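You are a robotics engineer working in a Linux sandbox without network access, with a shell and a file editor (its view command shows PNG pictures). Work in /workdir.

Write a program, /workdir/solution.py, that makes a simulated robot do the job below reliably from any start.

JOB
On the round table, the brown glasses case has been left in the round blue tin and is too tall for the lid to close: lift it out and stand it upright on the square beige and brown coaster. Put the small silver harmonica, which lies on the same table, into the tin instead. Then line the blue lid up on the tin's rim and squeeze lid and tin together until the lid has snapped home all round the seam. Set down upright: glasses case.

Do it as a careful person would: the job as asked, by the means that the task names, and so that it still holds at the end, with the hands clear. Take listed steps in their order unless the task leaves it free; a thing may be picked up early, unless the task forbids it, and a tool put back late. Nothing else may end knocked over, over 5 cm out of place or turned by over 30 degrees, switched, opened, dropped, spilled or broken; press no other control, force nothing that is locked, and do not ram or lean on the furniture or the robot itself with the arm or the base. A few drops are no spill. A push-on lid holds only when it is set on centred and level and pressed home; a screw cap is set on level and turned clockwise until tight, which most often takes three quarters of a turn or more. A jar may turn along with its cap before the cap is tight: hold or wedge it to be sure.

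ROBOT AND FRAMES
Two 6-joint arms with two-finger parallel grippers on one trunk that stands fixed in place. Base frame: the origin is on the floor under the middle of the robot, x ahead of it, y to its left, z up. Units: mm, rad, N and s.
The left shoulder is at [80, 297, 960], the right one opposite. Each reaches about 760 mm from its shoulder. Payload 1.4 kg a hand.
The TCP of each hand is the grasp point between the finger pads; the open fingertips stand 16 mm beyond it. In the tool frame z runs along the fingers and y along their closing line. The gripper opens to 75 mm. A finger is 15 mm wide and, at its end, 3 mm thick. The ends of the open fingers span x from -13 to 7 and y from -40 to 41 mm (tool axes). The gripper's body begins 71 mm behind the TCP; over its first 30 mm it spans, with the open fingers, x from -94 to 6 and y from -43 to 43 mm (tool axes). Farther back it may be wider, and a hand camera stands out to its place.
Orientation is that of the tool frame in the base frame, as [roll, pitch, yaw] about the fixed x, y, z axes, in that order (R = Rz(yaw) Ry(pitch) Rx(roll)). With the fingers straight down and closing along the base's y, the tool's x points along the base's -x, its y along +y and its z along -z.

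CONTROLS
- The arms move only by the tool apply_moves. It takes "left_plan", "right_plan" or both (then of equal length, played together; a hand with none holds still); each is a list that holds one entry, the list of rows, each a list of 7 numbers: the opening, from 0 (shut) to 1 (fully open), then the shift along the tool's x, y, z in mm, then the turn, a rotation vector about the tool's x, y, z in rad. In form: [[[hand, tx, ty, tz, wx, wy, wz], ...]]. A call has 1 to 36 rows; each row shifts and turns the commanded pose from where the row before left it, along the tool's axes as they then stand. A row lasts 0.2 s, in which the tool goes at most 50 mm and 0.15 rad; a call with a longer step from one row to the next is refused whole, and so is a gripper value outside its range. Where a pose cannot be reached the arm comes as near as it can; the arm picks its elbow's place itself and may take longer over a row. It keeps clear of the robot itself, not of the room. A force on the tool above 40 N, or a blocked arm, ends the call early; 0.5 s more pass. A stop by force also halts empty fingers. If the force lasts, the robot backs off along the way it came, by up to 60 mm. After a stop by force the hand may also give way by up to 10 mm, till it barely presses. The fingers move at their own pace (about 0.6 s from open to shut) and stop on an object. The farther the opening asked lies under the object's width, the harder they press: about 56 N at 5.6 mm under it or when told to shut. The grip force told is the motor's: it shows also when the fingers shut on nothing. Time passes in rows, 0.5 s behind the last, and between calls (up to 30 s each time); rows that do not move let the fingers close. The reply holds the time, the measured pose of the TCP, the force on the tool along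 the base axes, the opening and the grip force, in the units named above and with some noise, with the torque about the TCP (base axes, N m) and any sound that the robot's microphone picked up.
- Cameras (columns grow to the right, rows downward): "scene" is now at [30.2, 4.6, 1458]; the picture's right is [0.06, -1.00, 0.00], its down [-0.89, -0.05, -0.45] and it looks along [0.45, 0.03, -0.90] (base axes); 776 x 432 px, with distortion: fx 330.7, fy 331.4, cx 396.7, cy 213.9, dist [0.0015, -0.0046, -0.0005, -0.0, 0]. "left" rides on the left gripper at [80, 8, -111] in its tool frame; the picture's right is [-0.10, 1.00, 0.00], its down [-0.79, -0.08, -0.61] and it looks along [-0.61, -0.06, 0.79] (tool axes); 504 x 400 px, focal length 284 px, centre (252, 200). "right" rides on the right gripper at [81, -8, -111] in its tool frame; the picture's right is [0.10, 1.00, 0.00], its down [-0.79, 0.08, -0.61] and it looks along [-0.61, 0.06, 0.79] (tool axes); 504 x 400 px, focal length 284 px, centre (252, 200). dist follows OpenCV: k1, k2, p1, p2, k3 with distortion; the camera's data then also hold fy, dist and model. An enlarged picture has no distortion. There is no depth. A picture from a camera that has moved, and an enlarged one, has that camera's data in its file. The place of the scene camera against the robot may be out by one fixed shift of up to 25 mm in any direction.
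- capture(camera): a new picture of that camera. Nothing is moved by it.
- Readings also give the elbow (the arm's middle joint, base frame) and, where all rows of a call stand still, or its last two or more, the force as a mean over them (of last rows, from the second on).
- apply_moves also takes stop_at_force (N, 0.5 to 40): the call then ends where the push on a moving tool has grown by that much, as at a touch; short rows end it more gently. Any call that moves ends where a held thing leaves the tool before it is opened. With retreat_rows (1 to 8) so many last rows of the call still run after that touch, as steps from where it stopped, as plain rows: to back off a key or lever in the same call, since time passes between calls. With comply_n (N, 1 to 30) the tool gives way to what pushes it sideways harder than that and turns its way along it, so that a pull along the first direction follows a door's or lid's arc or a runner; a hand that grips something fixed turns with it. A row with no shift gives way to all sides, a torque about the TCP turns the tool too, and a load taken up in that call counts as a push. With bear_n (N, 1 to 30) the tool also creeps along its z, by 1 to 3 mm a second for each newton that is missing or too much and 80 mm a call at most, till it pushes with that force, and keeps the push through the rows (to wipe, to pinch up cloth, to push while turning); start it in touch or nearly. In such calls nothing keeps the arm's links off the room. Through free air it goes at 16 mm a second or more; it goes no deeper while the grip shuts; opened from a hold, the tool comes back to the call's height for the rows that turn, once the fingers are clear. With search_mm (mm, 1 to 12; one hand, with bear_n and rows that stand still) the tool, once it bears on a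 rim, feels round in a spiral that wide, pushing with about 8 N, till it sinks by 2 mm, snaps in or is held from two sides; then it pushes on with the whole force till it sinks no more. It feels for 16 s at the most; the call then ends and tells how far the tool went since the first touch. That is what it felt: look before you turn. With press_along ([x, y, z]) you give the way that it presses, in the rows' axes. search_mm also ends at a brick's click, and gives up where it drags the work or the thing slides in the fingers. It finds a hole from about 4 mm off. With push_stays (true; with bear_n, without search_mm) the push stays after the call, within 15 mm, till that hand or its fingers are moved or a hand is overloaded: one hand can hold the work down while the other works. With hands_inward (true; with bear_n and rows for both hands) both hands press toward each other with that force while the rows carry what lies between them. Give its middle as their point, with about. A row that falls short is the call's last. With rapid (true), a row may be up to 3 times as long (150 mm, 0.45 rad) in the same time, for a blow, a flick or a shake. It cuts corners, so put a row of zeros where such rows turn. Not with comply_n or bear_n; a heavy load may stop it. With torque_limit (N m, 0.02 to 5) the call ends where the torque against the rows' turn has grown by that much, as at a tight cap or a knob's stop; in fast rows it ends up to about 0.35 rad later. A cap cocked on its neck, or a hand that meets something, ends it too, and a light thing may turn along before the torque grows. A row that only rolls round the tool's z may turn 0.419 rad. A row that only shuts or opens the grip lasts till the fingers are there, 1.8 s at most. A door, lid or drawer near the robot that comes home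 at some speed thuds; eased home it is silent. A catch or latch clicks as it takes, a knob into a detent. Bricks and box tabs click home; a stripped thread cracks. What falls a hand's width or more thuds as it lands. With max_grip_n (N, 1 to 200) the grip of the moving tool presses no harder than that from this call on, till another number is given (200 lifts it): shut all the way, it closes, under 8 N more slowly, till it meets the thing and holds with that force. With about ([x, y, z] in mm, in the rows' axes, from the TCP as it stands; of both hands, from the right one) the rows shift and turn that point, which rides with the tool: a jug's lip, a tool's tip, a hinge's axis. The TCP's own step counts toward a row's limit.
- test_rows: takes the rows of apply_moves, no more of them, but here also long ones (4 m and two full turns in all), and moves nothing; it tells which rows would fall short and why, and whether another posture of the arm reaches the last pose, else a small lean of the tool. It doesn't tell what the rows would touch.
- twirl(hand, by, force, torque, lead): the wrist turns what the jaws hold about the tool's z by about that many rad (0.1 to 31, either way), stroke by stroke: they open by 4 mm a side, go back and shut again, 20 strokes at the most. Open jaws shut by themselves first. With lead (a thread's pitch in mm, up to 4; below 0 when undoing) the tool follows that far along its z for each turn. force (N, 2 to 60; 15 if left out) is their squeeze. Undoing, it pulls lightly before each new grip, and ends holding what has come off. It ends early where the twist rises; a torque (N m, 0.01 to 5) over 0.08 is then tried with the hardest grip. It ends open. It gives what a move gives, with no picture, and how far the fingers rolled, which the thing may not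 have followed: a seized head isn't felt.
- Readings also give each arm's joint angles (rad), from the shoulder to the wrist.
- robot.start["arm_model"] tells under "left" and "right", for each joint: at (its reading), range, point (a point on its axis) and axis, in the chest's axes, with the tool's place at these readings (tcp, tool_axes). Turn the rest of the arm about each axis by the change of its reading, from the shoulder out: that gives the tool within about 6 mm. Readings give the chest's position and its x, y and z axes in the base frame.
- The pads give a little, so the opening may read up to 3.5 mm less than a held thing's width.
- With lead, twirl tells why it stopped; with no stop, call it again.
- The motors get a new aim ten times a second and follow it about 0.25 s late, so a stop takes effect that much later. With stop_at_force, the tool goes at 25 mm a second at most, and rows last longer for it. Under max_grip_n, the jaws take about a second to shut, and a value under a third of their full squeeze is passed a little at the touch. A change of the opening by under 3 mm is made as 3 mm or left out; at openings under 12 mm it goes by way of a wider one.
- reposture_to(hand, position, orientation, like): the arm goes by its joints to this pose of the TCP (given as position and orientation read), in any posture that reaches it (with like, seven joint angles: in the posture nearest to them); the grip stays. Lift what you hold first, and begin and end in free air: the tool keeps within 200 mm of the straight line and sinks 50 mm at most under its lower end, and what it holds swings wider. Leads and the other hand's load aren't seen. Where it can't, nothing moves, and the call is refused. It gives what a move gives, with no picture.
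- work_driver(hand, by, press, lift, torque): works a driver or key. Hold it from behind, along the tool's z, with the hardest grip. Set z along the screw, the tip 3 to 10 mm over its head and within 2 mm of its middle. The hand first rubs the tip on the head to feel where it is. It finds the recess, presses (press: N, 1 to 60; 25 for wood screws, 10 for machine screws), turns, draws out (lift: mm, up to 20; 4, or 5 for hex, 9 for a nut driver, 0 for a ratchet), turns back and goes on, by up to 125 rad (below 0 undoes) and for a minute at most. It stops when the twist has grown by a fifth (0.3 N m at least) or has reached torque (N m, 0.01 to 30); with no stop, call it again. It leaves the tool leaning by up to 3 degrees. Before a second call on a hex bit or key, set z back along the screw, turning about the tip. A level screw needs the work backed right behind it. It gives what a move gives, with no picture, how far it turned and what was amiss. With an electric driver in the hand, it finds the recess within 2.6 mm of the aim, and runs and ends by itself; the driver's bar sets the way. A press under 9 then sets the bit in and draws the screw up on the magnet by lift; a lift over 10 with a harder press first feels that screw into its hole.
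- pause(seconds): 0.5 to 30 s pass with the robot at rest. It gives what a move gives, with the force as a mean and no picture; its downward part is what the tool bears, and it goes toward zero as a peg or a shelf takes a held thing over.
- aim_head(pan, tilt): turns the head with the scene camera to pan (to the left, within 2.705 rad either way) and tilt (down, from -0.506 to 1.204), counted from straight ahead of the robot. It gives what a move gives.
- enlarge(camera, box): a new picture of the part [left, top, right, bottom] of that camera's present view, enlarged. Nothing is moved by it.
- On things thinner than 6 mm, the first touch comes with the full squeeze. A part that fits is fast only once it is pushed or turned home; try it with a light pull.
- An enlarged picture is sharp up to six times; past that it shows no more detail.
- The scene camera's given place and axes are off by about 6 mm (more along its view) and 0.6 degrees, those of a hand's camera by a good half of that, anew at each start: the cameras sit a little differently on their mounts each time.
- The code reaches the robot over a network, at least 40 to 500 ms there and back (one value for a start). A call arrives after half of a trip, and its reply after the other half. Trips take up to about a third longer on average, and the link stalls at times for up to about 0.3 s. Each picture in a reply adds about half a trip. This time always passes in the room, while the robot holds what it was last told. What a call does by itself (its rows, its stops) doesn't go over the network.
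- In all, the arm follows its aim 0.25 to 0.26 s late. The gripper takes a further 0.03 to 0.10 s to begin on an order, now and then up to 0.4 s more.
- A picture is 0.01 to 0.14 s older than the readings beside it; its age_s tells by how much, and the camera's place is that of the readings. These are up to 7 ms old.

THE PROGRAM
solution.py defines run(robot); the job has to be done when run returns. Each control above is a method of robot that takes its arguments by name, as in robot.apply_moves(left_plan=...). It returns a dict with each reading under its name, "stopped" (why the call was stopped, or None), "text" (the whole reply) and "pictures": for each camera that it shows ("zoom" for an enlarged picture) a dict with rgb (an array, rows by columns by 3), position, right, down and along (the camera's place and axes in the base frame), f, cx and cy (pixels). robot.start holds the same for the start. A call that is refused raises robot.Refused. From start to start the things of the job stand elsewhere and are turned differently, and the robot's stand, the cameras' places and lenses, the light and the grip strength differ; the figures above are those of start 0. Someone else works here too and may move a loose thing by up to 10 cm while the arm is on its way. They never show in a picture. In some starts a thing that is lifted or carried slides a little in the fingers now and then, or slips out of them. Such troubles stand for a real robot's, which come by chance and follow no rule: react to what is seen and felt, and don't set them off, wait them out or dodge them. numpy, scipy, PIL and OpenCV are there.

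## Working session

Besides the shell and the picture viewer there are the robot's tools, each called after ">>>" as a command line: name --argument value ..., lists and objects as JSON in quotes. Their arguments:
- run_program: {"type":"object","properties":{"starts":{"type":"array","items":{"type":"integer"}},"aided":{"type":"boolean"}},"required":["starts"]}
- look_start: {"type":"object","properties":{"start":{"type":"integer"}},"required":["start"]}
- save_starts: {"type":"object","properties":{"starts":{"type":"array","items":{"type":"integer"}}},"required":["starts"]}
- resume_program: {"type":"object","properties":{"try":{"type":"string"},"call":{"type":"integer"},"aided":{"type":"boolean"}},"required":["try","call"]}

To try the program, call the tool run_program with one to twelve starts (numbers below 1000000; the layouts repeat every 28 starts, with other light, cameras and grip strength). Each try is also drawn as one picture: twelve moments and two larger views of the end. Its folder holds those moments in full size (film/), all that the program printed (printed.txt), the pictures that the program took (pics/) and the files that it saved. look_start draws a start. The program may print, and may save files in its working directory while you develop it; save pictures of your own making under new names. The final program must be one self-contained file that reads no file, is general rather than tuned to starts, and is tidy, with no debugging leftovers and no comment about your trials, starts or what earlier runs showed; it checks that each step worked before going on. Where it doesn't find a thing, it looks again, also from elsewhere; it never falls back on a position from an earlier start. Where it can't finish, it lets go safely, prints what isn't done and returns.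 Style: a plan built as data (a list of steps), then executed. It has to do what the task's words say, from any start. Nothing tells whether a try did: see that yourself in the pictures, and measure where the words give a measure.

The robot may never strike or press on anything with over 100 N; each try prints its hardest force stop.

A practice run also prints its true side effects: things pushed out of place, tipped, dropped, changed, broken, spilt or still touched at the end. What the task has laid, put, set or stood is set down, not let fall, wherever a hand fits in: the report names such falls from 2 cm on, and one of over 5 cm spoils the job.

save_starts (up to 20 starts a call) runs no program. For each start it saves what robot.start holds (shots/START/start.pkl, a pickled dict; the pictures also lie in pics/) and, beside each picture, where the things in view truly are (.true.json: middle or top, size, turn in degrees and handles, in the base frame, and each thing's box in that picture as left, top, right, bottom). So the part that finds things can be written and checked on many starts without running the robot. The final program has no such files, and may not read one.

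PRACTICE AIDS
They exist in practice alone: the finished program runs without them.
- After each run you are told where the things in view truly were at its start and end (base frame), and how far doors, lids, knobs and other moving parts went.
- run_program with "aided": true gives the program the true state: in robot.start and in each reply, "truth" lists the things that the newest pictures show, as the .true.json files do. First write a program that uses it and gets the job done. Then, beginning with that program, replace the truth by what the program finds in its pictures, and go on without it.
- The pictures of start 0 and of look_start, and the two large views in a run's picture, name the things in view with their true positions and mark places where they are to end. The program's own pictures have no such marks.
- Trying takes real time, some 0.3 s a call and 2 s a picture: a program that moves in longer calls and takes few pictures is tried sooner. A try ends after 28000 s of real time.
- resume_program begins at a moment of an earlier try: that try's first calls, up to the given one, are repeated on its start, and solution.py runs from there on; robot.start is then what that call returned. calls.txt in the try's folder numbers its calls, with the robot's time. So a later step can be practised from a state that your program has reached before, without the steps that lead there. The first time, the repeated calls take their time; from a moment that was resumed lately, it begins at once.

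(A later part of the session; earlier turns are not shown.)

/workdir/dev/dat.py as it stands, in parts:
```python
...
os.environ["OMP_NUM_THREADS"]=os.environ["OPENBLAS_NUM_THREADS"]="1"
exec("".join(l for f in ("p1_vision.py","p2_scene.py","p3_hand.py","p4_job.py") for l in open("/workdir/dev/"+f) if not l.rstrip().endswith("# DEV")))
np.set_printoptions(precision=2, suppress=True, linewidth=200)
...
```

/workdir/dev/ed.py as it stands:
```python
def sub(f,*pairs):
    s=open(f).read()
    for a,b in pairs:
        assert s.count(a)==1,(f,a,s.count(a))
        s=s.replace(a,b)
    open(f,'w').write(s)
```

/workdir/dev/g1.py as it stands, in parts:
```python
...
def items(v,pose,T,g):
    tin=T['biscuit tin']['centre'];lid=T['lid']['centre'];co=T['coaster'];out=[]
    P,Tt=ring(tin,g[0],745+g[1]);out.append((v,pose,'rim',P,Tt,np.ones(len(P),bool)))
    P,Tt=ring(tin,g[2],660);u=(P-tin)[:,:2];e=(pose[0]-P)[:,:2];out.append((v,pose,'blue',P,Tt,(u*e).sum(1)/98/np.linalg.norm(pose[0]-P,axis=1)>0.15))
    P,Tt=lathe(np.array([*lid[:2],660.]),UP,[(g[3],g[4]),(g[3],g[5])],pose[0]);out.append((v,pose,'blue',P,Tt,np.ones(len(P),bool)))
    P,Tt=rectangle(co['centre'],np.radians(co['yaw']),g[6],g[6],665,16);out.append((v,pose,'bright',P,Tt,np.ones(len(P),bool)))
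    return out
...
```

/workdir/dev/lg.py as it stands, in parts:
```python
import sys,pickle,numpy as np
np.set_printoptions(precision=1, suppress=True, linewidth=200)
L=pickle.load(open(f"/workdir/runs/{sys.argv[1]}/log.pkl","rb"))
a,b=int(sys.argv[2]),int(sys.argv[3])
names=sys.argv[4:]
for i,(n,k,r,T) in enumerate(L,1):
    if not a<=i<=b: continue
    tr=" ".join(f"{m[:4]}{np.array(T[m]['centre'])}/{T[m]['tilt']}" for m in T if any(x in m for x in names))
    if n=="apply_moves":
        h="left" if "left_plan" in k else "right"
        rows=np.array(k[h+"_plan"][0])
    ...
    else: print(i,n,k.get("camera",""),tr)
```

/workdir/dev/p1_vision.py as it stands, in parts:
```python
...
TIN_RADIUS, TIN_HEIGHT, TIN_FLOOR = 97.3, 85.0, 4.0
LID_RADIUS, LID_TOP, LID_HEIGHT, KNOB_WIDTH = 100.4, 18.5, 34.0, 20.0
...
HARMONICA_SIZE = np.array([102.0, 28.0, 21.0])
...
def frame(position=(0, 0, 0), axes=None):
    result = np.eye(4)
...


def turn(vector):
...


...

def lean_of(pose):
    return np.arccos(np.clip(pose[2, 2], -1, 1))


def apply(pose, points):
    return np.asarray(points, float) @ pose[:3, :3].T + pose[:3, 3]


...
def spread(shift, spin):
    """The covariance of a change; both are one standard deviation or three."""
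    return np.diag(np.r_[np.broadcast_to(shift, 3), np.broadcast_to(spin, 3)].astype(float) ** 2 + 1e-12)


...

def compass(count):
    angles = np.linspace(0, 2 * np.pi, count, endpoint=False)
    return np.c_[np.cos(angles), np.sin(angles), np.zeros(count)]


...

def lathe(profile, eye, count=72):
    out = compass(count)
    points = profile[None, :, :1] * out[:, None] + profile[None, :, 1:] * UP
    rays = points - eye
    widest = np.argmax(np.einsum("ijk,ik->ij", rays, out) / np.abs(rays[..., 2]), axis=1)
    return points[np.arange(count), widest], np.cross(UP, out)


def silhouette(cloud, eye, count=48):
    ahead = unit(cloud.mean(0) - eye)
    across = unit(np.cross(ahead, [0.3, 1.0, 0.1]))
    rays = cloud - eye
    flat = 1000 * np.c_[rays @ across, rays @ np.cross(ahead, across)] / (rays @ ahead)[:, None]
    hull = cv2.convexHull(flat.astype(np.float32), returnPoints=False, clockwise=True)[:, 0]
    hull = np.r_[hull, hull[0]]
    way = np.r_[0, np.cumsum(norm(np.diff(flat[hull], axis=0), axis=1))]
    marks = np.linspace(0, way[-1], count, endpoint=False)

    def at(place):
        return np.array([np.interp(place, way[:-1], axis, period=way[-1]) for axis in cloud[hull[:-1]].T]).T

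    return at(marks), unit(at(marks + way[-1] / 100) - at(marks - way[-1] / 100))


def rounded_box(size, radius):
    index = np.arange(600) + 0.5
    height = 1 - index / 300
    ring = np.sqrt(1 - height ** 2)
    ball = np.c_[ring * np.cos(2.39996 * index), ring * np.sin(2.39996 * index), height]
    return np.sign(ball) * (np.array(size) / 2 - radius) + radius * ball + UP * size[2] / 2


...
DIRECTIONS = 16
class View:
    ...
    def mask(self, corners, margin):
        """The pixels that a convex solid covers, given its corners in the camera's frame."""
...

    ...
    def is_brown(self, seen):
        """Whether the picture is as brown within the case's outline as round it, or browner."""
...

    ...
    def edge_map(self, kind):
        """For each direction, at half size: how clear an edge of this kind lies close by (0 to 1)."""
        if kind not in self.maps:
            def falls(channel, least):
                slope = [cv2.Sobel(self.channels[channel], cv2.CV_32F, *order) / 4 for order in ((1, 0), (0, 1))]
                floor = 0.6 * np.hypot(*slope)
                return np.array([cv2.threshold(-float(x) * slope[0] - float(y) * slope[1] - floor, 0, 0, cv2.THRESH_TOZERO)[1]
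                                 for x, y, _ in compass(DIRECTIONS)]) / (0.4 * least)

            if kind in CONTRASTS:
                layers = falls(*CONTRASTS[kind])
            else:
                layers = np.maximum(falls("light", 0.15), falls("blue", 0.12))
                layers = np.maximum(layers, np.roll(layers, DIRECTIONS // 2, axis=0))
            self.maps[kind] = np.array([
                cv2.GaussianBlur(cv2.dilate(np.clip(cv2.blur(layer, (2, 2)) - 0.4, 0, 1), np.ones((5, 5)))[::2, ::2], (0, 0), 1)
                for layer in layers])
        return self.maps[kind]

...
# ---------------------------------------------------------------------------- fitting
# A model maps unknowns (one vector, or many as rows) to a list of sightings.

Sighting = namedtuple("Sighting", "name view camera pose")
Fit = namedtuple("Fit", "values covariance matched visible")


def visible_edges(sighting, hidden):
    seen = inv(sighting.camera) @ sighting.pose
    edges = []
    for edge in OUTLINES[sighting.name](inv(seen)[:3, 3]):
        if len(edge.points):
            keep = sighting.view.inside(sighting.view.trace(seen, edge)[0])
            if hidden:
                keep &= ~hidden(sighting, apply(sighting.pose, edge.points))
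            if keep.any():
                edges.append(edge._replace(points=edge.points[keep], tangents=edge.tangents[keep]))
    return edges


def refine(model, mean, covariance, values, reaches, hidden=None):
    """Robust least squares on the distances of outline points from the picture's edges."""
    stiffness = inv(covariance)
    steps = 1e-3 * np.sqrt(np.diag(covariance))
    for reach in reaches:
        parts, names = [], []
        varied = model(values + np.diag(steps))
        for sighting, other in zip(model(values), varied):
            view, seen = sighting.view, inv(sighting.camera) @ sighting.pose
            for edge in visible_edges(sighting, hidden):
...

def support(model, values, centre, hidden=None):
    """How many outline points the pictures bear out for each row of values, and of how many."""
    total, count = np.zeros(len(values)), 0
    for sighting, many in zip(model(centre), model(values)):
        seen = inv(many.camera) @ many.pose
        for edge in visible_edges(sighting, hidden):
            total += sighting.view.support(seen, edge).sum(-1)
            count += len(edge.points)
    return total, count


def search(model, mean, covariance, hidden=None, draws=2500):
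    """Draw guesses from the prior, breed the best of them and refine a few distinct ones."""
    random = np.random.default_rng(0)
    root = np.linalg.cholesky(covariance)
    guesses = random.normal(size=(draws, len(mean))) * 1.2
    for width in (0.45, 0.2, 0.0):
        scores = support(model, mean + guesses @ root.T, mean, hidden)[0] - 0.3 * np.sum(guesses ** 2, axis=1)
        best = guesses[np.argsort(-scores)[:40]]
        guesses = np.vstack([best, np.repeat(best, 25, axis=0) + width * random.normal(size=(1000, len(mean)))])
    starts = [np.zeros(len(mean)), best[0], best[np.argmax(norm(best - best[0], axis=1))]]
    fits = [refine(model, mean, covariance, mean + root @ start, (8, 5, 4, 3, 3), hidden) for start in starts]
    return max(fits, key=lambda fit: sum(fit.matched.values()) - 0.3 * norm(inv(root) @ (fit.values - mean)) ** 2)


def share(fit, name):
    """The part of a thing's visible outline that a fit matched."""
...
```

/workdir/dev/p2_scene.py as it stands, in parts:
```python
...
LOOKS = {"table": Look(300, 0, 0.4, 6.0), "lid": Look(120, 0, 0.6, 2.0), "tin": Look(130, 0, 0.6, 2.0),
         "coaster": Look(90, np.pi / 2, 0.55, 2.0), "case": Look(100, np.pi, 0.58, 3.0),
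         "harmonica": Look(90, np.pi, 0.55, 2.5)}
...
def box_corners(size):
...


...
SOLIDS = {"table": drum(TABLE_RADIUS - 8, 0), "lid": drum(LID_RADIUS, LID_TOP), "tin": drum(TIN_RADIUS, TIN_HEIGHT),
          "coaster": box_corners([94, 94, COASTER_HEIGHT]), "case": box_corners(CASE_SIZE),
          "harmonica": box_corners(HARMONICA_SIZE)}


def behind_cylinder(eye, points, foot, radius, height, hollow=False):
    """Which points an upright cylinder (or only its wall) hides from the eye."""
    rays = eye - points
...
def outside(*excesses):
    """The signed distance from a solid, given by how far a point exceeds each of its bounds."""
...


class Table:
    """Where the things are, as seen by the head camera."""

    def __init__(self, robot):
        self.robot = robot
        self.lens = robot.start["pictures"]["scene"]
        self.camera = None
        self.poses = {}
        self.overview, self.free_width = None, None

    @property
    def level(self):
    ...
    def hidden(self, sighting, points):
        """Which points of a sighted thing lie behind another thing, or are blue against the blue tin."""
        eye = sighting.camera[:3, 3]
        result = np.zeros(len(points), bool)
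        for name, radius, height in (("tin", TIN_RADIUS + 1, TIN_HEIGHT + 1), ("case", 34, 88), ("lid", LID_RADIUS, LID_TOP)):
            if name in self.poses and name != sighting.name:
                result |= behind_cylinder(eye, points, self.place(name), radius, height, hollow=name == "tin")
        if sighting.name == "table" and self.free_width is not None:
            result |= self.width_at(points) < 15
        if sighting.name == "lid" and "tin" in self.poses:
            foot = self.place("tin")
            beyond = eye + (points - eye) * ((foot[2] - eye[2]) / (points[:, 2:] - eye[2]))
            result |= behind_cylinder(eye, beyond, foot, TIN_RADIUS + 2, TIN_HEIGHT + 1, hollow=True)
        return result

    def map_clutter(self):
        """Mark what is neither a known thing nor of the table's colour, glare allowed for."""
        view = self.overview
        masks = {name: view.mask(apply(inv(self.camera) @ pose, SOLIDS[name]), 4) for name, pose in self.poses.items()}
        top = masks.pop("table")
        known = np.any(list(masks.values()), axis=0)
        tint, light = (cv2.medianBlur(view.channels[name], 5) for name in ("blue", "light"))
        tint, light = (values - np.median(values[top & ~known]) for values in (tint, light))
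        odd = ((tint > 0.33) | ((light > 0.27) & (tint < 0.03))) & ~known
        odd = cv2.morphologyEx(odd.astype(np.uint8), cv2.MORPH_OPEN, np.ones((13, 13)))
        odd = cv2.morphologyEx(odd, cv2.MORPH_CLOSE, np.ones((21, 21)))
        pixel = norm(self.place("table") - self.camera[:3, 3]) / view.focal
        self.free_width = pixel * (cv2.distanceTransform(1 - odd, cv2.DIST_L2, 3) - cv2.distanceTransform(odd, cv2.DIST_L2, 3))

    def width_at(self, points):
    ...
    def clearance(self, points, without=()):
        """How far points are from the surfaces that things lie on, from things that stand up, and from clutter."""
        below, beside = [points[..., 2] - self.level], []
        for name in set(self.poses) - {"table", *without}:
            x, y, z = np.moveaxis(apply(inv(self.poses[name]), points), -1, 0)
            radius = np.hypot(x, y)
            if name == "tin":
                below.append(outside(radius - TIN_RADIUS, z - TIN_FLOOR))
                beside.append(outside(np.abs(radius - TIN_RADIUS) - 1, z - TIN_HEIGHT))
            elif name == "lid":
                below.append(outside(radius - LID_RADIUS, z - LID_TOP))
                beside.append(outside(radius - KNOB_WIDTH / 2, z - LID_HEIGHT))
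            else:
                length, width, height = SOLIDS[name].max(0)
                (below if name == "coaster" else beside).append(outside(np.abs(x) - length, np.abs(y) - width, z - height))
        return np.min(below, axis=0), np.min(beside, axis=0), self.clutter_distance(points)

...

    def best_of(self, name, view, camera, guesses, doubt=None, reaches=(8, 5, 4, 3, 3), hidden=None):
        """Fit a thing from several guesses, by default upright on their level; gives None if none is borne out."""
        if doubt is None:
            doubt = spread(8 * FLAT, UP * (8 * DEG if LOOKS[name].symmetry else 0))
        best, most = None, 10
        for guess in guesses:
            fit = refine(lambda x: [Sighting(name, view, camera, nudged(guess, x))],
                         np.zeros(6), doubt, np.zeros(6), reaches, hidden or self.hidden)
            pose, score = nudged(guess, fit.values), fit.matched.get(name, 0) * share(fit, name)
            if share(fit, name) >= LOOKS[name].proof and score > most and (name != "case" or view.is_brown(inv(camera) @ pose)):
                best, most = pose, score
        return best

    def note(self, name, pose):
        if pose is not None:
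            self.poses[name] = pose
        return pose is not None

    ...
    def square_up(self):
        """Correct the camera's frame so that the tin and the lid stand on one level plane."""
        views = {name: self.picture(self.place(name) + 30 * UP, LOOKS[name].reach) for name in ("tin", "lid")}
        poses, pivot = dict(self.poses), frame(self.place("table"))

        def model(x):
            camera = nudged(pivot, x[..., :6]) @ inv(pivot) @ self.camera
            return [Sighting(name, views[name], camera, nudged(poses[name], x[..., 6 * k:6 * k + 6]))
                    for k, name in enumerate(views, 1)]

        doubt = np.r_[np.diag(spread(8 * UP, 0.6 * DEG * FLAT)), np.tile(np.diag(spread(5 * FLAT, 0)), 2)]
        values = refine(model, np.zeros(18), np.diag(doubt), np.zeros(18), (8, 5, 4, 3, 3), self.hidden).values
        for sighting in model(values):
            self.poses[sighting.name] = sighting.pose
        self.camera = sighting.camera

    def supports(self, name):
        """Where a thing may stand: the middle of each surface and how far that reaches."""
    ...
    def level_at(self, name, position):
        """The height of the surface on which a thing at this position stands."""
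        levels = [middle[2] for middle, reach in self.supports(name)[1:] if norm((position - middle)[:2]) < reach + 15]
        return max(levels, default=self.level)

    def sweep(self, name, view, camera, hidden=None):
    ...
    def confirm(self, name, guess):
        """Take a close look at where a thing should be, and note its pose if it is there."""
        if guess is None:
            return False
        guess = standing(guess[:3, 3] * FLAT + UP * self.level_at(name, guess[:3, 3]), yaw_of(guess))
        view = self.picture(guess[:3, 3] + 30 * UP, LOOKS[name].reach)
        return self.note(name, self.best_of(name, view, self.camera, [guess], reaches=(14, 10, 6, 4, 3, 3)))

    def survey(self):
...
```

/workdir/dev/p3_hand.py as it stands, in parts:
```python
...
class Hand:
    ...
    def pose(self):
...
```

View /workdir/pics/v.png

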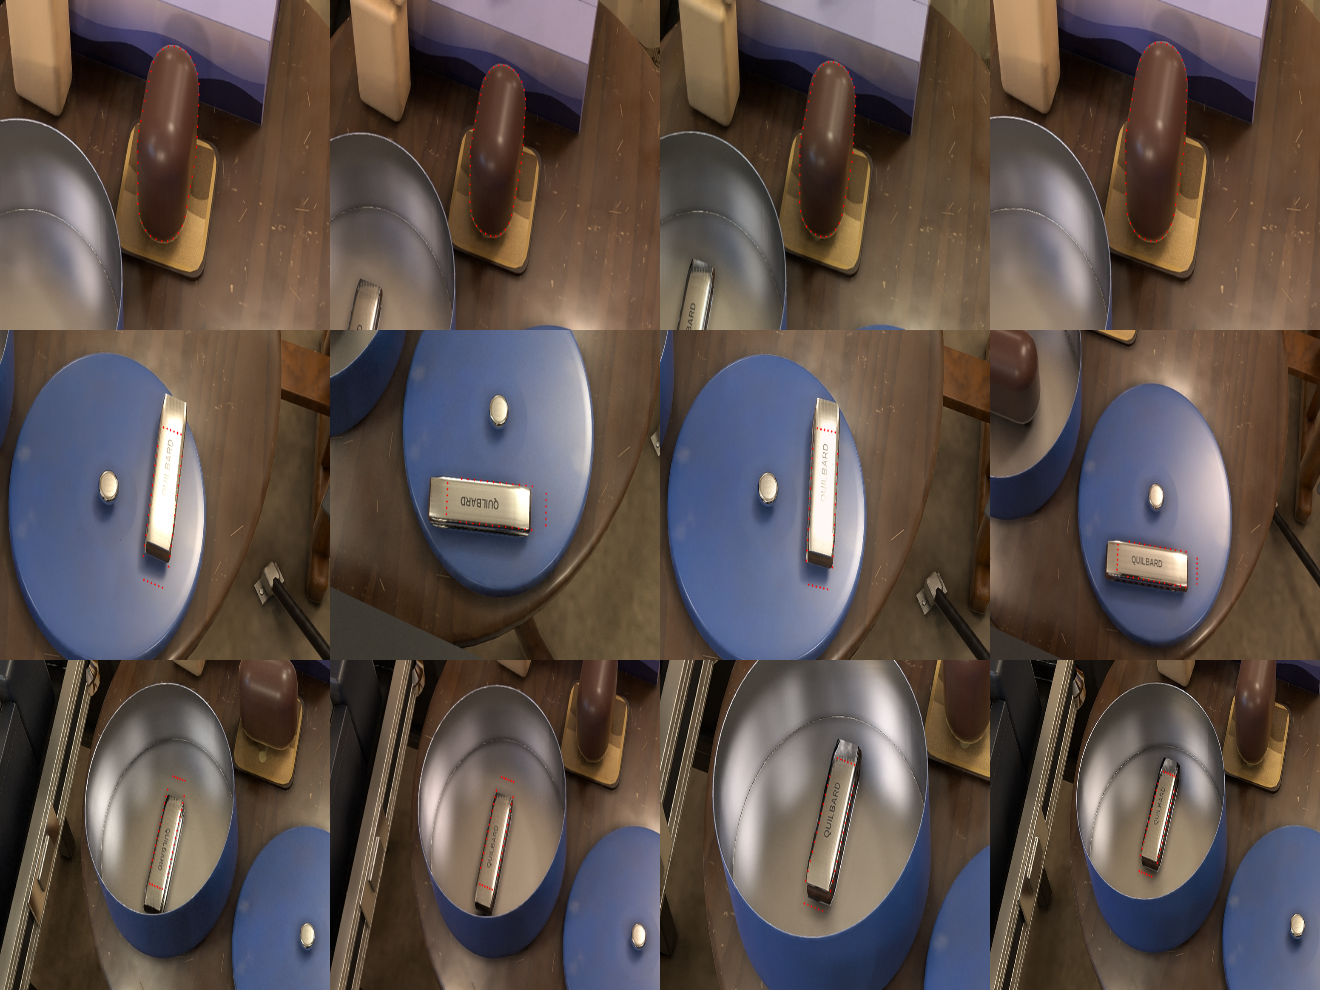

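```bash
cd /workdir/dev && sed -n 7,22p ../runs/020_start33/dbg.txt | cut -c1-230; python3 lg.py 020_start33 25 42 harm | grep -v "capture\|enlarge"| cut -c1-200;  sed -n 7,20p ../runs/018_start2/dbg.txt | cut -c1-230; python3 lg.py 018_start2 25 40 harm | grep -v "capture\|enlarge"| cut -c1-200
```

```text
Next: bring the harmonica within reach of the hand at the tin
PICK harmonica right cost 179 gap 74 [639.  -20.4 694.4  30.3  50.   -0. ] off [-45.3   3.1  19.4] goal [ -0.  -58.   17.5] 0 twist -30 leeway [ 21.2 285.9  -0.1] [188.   60.4   0.6]
 look#4 r [626.6 -30.6 754.1  30.1  47.9   1.7] err [-19.9   7.   25.7   2.3  -2.4  -2.9] tab13/15 har36/36 coa26/26
 look#5 r [638.1 -20.  722.8  29.5  49.8   0.2] err [-20.6   4.6  25.6   2.5  -1.9  -3.3] tab14/16 har34/35 coa21/22
 look#6 r [637.6 -18.2 697.7  30.3  49.4   0.6] err [-21.5   3.8  26.3   2.4  -1.4  -3.2] tab15/17 har30/34 coa23/24
    gripped gap 27.3 grip change [4.4 0.  1.2 0.  0.  0. ]
 look#7 r [389.2  17.7 761.9   0.8  53.1   1.7] err [-20.9   5.4  25.2   4.1  -3.1  -3. ] tab18/21 tin25/27 lid36/37 coa26/36
 look#8 r [383.6   9.7 761.   -0.2  50.3   0.2] err [-20.6   7.   25.    4.2  -3.3  -2.8] tab16/21 tin24/26 lid39/39 coa25/36
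 look#9 r [383.8   7.9 729.9   0.5  48.8  -0.2] err [-19.3   6.5  24.7   4.5  -2.7  -2.4] tab20/22 tin12/27 lid31/40 coa25/27
SURVEY#10 tin [465.7 278.4 675.1] lid [ -38.2 -210.3    0. ] -0 coa [ 136.  -108.8    0. ] 0 cas [0.6 0.9 4. ] 91 har [ -38.4 -265.3   17. ] -0 missing []
   TRUE tin [480. 280. 660.] lid [ -40. -210.    0.] 90/0 coa [ 135. -110.    0.] 90/0 cas [0. 0. 4.] 90/0 har [ -18. -266.   16.] 0/4
Next: stand the glasses case on the coaster
PICK case left cost 37 gap 74 [466.2 283.2 737.9 -88.8  30.    0. ] off [ 4.  -0.  58.9] goal [0. 0. 5.] 180 twist 0 leeway [108.5 297.7   1.7] [ 50.3 289.1  -0.2]
 look#11 l [464.9 287.6 830.  -88.4  31.1  -1.6] err [-15.7   0.   15.7   1.5   1.1   1.8] tin48/48 har16/36 lid26/32 cas33/33 tab23/32 coa14/16
 look#12 l [467.9 281.3 800.  -89.4  30.5   0.2] err [-16.2   0.5  15.7   1.5   1.1   1.8] tin45/45 har14/36 lid14/22 cas36/37 tab10/17 coa10/10
 look#13 l [465.5 283.9 737.  -89.5  30.   -0.1] err [-16.1  -0.5  14.9   1.2   1.1   1.8] tin30/34 cas34/39
26 t43 r 6 op0.99 sum [33.3  4.7 28. ] p [659.1 -22.  671.4] F [-4.3 -2.6  3. ] gap 75.0   harm[677.  17. 670.]/0
28 t45 r 2 op0.00 sum [0. 0. 0.] p [661.  -20.9 672.2] F [-1.7 -0.6  3.4] gap 27.3   harm[702.  10. 671.]/0
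29 t47 r 6 op0.00 sum [-51.3  -2.4 -37. ] p [656.8 -22.4 708.8] F [ 1.6  1.2 -2.9] gap 27.3   harm[698.   9. 704.]/1
30 t49 r 7 op0.00 sum [-10.6  -4.6  -4. ] p [658.6 -23.3 714.1] F [-1.5 -0.9 -2.2] gap 27.3   harm[699.  10. 710.]/1
31 t53 r 17 op0.00 sum [ 134.6  114.9 -183. ] p [410.1  12.3 736.7] F [ 2.7  2.5 -4.5] gap 27.2   harm[463.  20. 732.]/2
33 t55 r 5 op0.00 sum [ 2.1 -7.  -1.9] p [404.2   2.7 736. ] F [ 0.9  1.  -3.5] gap 27.2   harm[455.  11. 728.]/4
35 t58 r 7 op0.00 sum [32.3 -0.7 26.5] p [403.1   1.4 705.2] F [-3.1 -0.5  3. ] gap 27.2   harm[454.  10. 697.]/5
37 t61 r 8 op0.00 sum [9.9 5.5 6.9] p [406.4   6.1 695.5] F [-1.2 -2.5  3.7] gap 27.2   harm[460.  11. 689.]/3
38 t63 r 6 op0.00 sum [2.9 0.3 2.7] p [408.4   9.  693.9] F [ 0.2 -1.1  3.4] gap 27.2   harm[462.  15. 689.]/2
39 t64 r 2 op0.69 sum [0. 0. 0.] p [408.4   9.3 694.1] F [ 0.1 -1.2  1.6] gap 52.1   harm[462.  14. 688.]/4
40 t67 r 9 op0.69 sum [-64.1  -2.6 -53.7] p [408.7   9.3 765. ] F [ 1.9  0.6 -2.6] gap 52.1   harm[462.  14. 688.]/4
41 t70 r 15 op0.69 sum [  44.6 -224.7 -246. ] p [ 259.3 -211.7  981.3] F [-2.4  0.2 -3.4] gap 52.1   harm[462.  14. 688.]/4
Next: bring the harmonica within reach of the hand at the tin
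PICK harmonica right cost 69 gap 74 [595.4  -1.  682.9  52.4  45.   -0. ] off [-5.3  1.9 20.1] goal [-57.1 -10.1  17.5] 100 twist -20 leeway [ 38.  263.6  -0.3] [205.7  91.1  -0.7]
 look#4 r [588.5  -1.  735.5  51.2  43.5   3.3] err [  3.2 -10.    1.   -1.3   1.2  -2.8] tin14/18 har35/36 coa36/36 tab13/16
 look#5 r [596.4  -0.6 713.4  52.4  44.6   0.5] err [ 3.  -9.9  1.3 -1.2  1.7 -2.9] tin11/14 har35/36 coa29/29 tab14/17
 look#6 r [596.1  -1.1 680.4  53.   44.4   0.3] err [ 3.8 -9.1  0.2 -1.3  2.1 -2.9] tin6/14 har35/36 coa26/29 tab12/16
    gripped gap 27.2 grip change [ 1.1  0.  -2.9  0.  -0.2  0. ]
 look#7 r [298.5  39.3 754.2  99.8  43.5  -2. ] err [  8.  -16.8   0.6  -2.    1.2  -2.7] tin41/45 coa8/8 tab12/13 lid18/18 cas6/14
 look#8 r [288.6  42.1 742.5 100.3  44.3  -0.5] err [  8.1 -18.    1.2  -2.    1.   -2.4] tin37/45 lid15/15 cas6/12 tab10/10
 look#9 r [286.5  46.7 714.5 100.   45.    0. ] err [  7.8 -17.    0.8  -2.2   0.8  -2.5] tin13/30 lid12/13 cas5/8 tab12/12
SURVEY#10 tin [386.  267.5 662.8] lid [ -41.3 -209.7    0. ] 0 coa [ 134.2 -110.5    0. ] -0 cas [0.8 0.8 4. ] 91 har [ -97.6 -220.3   17. ] 101 missing []
   TRUE tin [380. 280. 660.] lid [ -40. -210.    0.] 90/0 coa [ 135. -110.    0.] 90/0 cas [0. 0. 4.] 90/0 har [ -99. -204.   15.] 100/4
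Next: stand the glasses case on the coaster
PICK case left cost 34 gap 74 [386.8 268.3 724.8 -88.9   0.   -0. ] off [ 0.  0. 58.] goal [0. 0. 5.] 90 twist 0 leeway [209.9 189.6   1.4] [ 50.7 296.4   1.2]
 look#11 l [386.5 266.9 820.6 -89.2   1.4   1. ] err [ 5.1 -9.2  2.4 -0.4  2.   1. ] tin42/43 coa17/17 har13/23 tab23/27 lid32/33 cas46/48
25 t36 r 7 op0.99 sum [22.2  1.7 20.8] p [592.3   8.  680.2] F [-10.9  -6.    5.8] gap 75.1   harm[595.  17. 670.]/0
27 t38 r 2 op0.00 sum [0. 0. 0.] p [593.4   9.8 681.5] F [-0.9 -0.5  1.5] gap 27.2   harm[598.  20. 671.]/0
28 t40 r 7 op0.00 sum [-64.4  -4.  -53.7] p [588.8   7.7 740.2] F [ 5.1  2.  -3.7] gap 27.2   harm[593.  17. 728.]/1
29 t42 r 8 op0.00 sum [-12.5  -3.4  -5.2] p [592.3   9.  751.7] F [ 3.9  1.6 -3.4] gap 27.2   harm[596.  19. 739.]/1
30 t46 r 20 op0.00 sum [  3.4 302.9 -18.2] p [290.5  56.1 753.6] F [ 1.7  3.1 -4. ] gap 27.2   harm[290.  63. 742.]/3
32 t48 r 5 op0.00 sum [11.1 14.9 18.1] p [280.5  60.1 741.3] F [-0.1 -1.2  1.9] gap 27.2   harm[280.  67. 730.]/2
34 t50 r 6 op0.00 sum [16.7 -0.8 21.3] p [278.7  63.7 713.7] F [-1.3 -1.4  0.5] gap 27.2   harm[278.  71. 701.]/2
36 t53 r 8 op0.00 sum [13.8 -3.2  6.4] p [282.4  63.8 701.8] F [-2.1 -1.3  1.9] gap 27.2   harm[280.  72. 689.]/1
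37 t55 r 6 op0.00 sum [2.9 0.1 2.7] p [284.4  67.1 700.9] F [-2.4 -2.   3.8] gap 27.2   harm[283.  76. 689.]/1
38 t56 r 2 op0.69 sum [0. 0. 0.] p [284.2  67.2 700.9] F [-1.3 -1.2  2.4] gap 52.4   harm[281.  76. 688.]/4
39 t58 r 9 op0.69 sum [-64.2  -6.6 -54.6] p [284.2  66.1 773.8] F [ 1.   1.9 -3.5] gap 52.4   harm[281.  76. 688.]/4
40 t65 r 33 op0.69 sum [  92.3 -133.8 -279.1] p [ 261.2 -211.   981.8] F [-1.6  0.5 -0.9] gap 52.4   harm[281.  76. 688.]/4
```

```bash
cd /workdir/dev && mkdir -p bak && cp p*.py bak/ && python3 - <<'E'
from ed import sub
# ---------------- p1
sub("p1_vision.py",
('''def lean_of(pose):
    return np.arccos(np.clip(pose[2, 2], -1, 1))


''',''),
('''    """The covariance of a change; both are one standard deviation or three."""''',
 '''    """The covariance of a change, from standard deviations: one for all axes or one for each."""'''),
('''def compass(count):
''','''def compass(count):
    """Level unit vectors, evenly spaced all round."""
'''),
('''def lathe(profile, eye, count=72):
''','''def lathe(profile, eye, count=72):
    """The outline of a round, flat thing with a profile of (radius, height) pairs."""
'''),
('''def silhouette(cloud, eye, count=48):
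''','''def silhouette(cloud, eye, count=48):
    """The outline of a convex thing, given by points on its surface."""
'''),
('''def rounded_box(size, radius):
''','''def rounded_box(size, radius):
    """Points on the surface of a box with rounded edges."""
'''),
('''                return np.array([cv2.threshold(-float(x) * slope[0] - float(y) * slope[1] - floor, 0, 0, cv2.THRESH_TOZERO)[1]
                                 for x, y, _ in compass(DIRECTIONS)]) / (0.4 * least)
''','''                return np.array([cv2.max(-x * slope[0] - y * slope[1] - floor, 0.0)
                                 for x, y, _ in compass(DIRECTIONS).tolist()]) / (0.4 * least)

            def widened(layer):
                layer = cv2.dilate(np.clip(cv2.blur(layer, (2, 2)) - 0.4, 0, 1), np.ones((5, 5)))
                return cv2.GaussianBlur(layer[::2, ::2], (0, 0), 1)
'''),
('''            self.maps[kind] = np.array([
                cv2.GaussianBlur(cv2.dilate(np.clip(cv2.blur(layer, (2, 2)) - 0.4, 0, 1), np.ones((5, 5)))[::2, ::2], (0, 0), 1)
                for layer in layers])
''','''            self.maps[kind] = np.array([widened(layer) for layer in layers])
'''),
('''def support(model, values, centre, hidden=None):
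    """How many outline points the pictures bear out for each row of values, and of how many."""
    total, count = np.zeros(len(values)), 0
''','''def support(model, values, centre, hidden):
    """For each row of values: how many of the outline points that show at centre the pictures bear out."""
    total = np.zeros(len(values))
'''),
('''            count += len(edge.points)
    return total, count
''','''    return total
'''),
("mean, hidden)[0] - 0.3","mean, hidden) - 0.3"),
('''def visible_edges(sighting, hidden):
''','''def visible_edges(sighting, hidden):
    """The parts of an outline that lie in the picture and that the test hidden does not rule out."""
'''),
("# A model maps unknowns (one vector, or many as rows) to a list of sightings.",
 "# A model maps unknowns (one vector, or many as rows) to a list of sightings. A fit holds the best\n# values with their covariance, and counts for each thing its matched and its visible outline points."),
('''def refine(model, mean, covariance, values, reaches, hidden=None):
    """Robust least squares on the distances of outline points from the picture's edges."""''',
'''def refine(model, mean, covariance, values, reaches=NARROWING, hidden=None):
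    """Robust least squares on the distances of outline points from the edges within each reach (pixels) in turn."""'''),
('''Fit = namedtuple("Fit", "values covariance matched visible")
''','''Fit = namedtuple("Fit", "values covariance matched visible")
NARROWING = (8, 5, 4, 3, 3)
'''),
("mean + root @ start, (8, 5, 4, 3, 3), hidden)","mean + root @ start, hidden=hidden)"),
)
# ---------------- p2
sub("p2_scene.py",
('''        self.overview, self.free_width = None, None
''','''        self.overview, self.free_width = None, None
        self.lid_has_snapped = False
'''),
('''    """Where the things are, as seen by the head camera."""''','''    """The map: where the things are, as seen by the head camera."""'''),
('''        for name, radius, height in (("tin", TIN_RADIUS + 1, TIN_HEIGHT + 1), ("case", 34, 88), ("lid", LID_RADIUS, LID_TOP)):
''','''        for name, (radius, height) in SCREENS.items():
'''),
('''          "harmonica": box_corners(HARMONICA_SIZE)}
''','''          "harmonica": box_corners(HARMONICA_SIZE)}

# The radius and height of the cylinder behind which a thing hides others.
SCREENS = {"tin": (TIN_RADIUS + 1, TIN_HEIGHT + 1), "case": (34, 88), "lid": (LID_RADIUS, LID_TOP)}
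'''),
('''        self.free_width = pixel * (cv2.distanceTransform(1 - odd, cv2.DIST_L2, 3) - cv2.distanceTransform(odd, cv2.DIST_L2, 3))
''','''        free, within = (cv2.distanceTransform(mask, cv2.DIST_L2, 3) for mask in (1 - odd, odd))
        self.free_width = pixel * (free - within)
'''),
('''        masks = {name: view.mask(apply(inv(self.camera) @ pose, SOLIDS[name]), 4) for name, pose in self.poses.items()}
''','''        masks = {name: view.mask(apply(inv(self.camera) @ pose, SOLIDS[name]), 4) for name, pose in self.poses.items()}
'''),
("below, beside = [points[..., 2] - self.level], []","below, beside = [points[..., 2] - self.level], [np.full(points.shape[:-1], np.inf)]"),
('''                (below if name == "coaster" else beside).append(outside(np.abs(x) - length, np.abs(y) - width, z - height))
''','''                distance = outside(np.abs(x) - length, np.abs(y) - width, z - height)
                (below if name == "coaster" else beside).append(distance)
'''),
("doubt=None, reaches=(8, 5, 4, 3, 3), hidden=None","doubt=None, reaches=NARROWING, hidden=None"),
('''            if share(fit, name) >= LOOKS[name].proof and score > most and (name != "case" or view.is_brown(inv(camera) @ pose)):
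''','''            has_colour = name != "case" or view.is_brown(inv(camera) @ pose)
            if share(fit, name) >= LOOKS[name].proof and has_colour and score > most:
'''),
("np.zeros(18), (8, 5, 4, 3, 3), self.hidden).values","np.zeros(18), hidden=self.hidden).values"),
('''        levels = [middle[2] for middle, reach in self.supports(name)[1:] if norm((position - middle)[:2]) < reach + 15]
        return max(levels, default=self.level)
''','''        return max((middle[2] for middle, reach in self.supports(name) if norm((position - middle)[:2]) < reach + 15),
                   default=self.level)
'''),
('''        return self.note(name, self.best_of(name, view, self.camera, [guess], reaches=(14, 10, 6, 4, 3, 3)))
''','''        guesses = [guess @ frame((shift, 0, 0)) for shift in ((0, -14, 14, -28, 28) if name == "harmonica" else [0])]
        return self.note(name, self.best_of(name, view, self.camera, guesses, reaches=(14, 10, 6, 4, 3, 3)))
'''),
('''    def note(self, name, pose):
''','''    def note(self, name, pose):
        """Put a thing on the map if it has been found; tells whether it has."""
'''),
)
E
awk 'length>120{print FILENAME":"FNR": "length}' p1_vision.py p2_scene.py
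```

```text
(no output)
```

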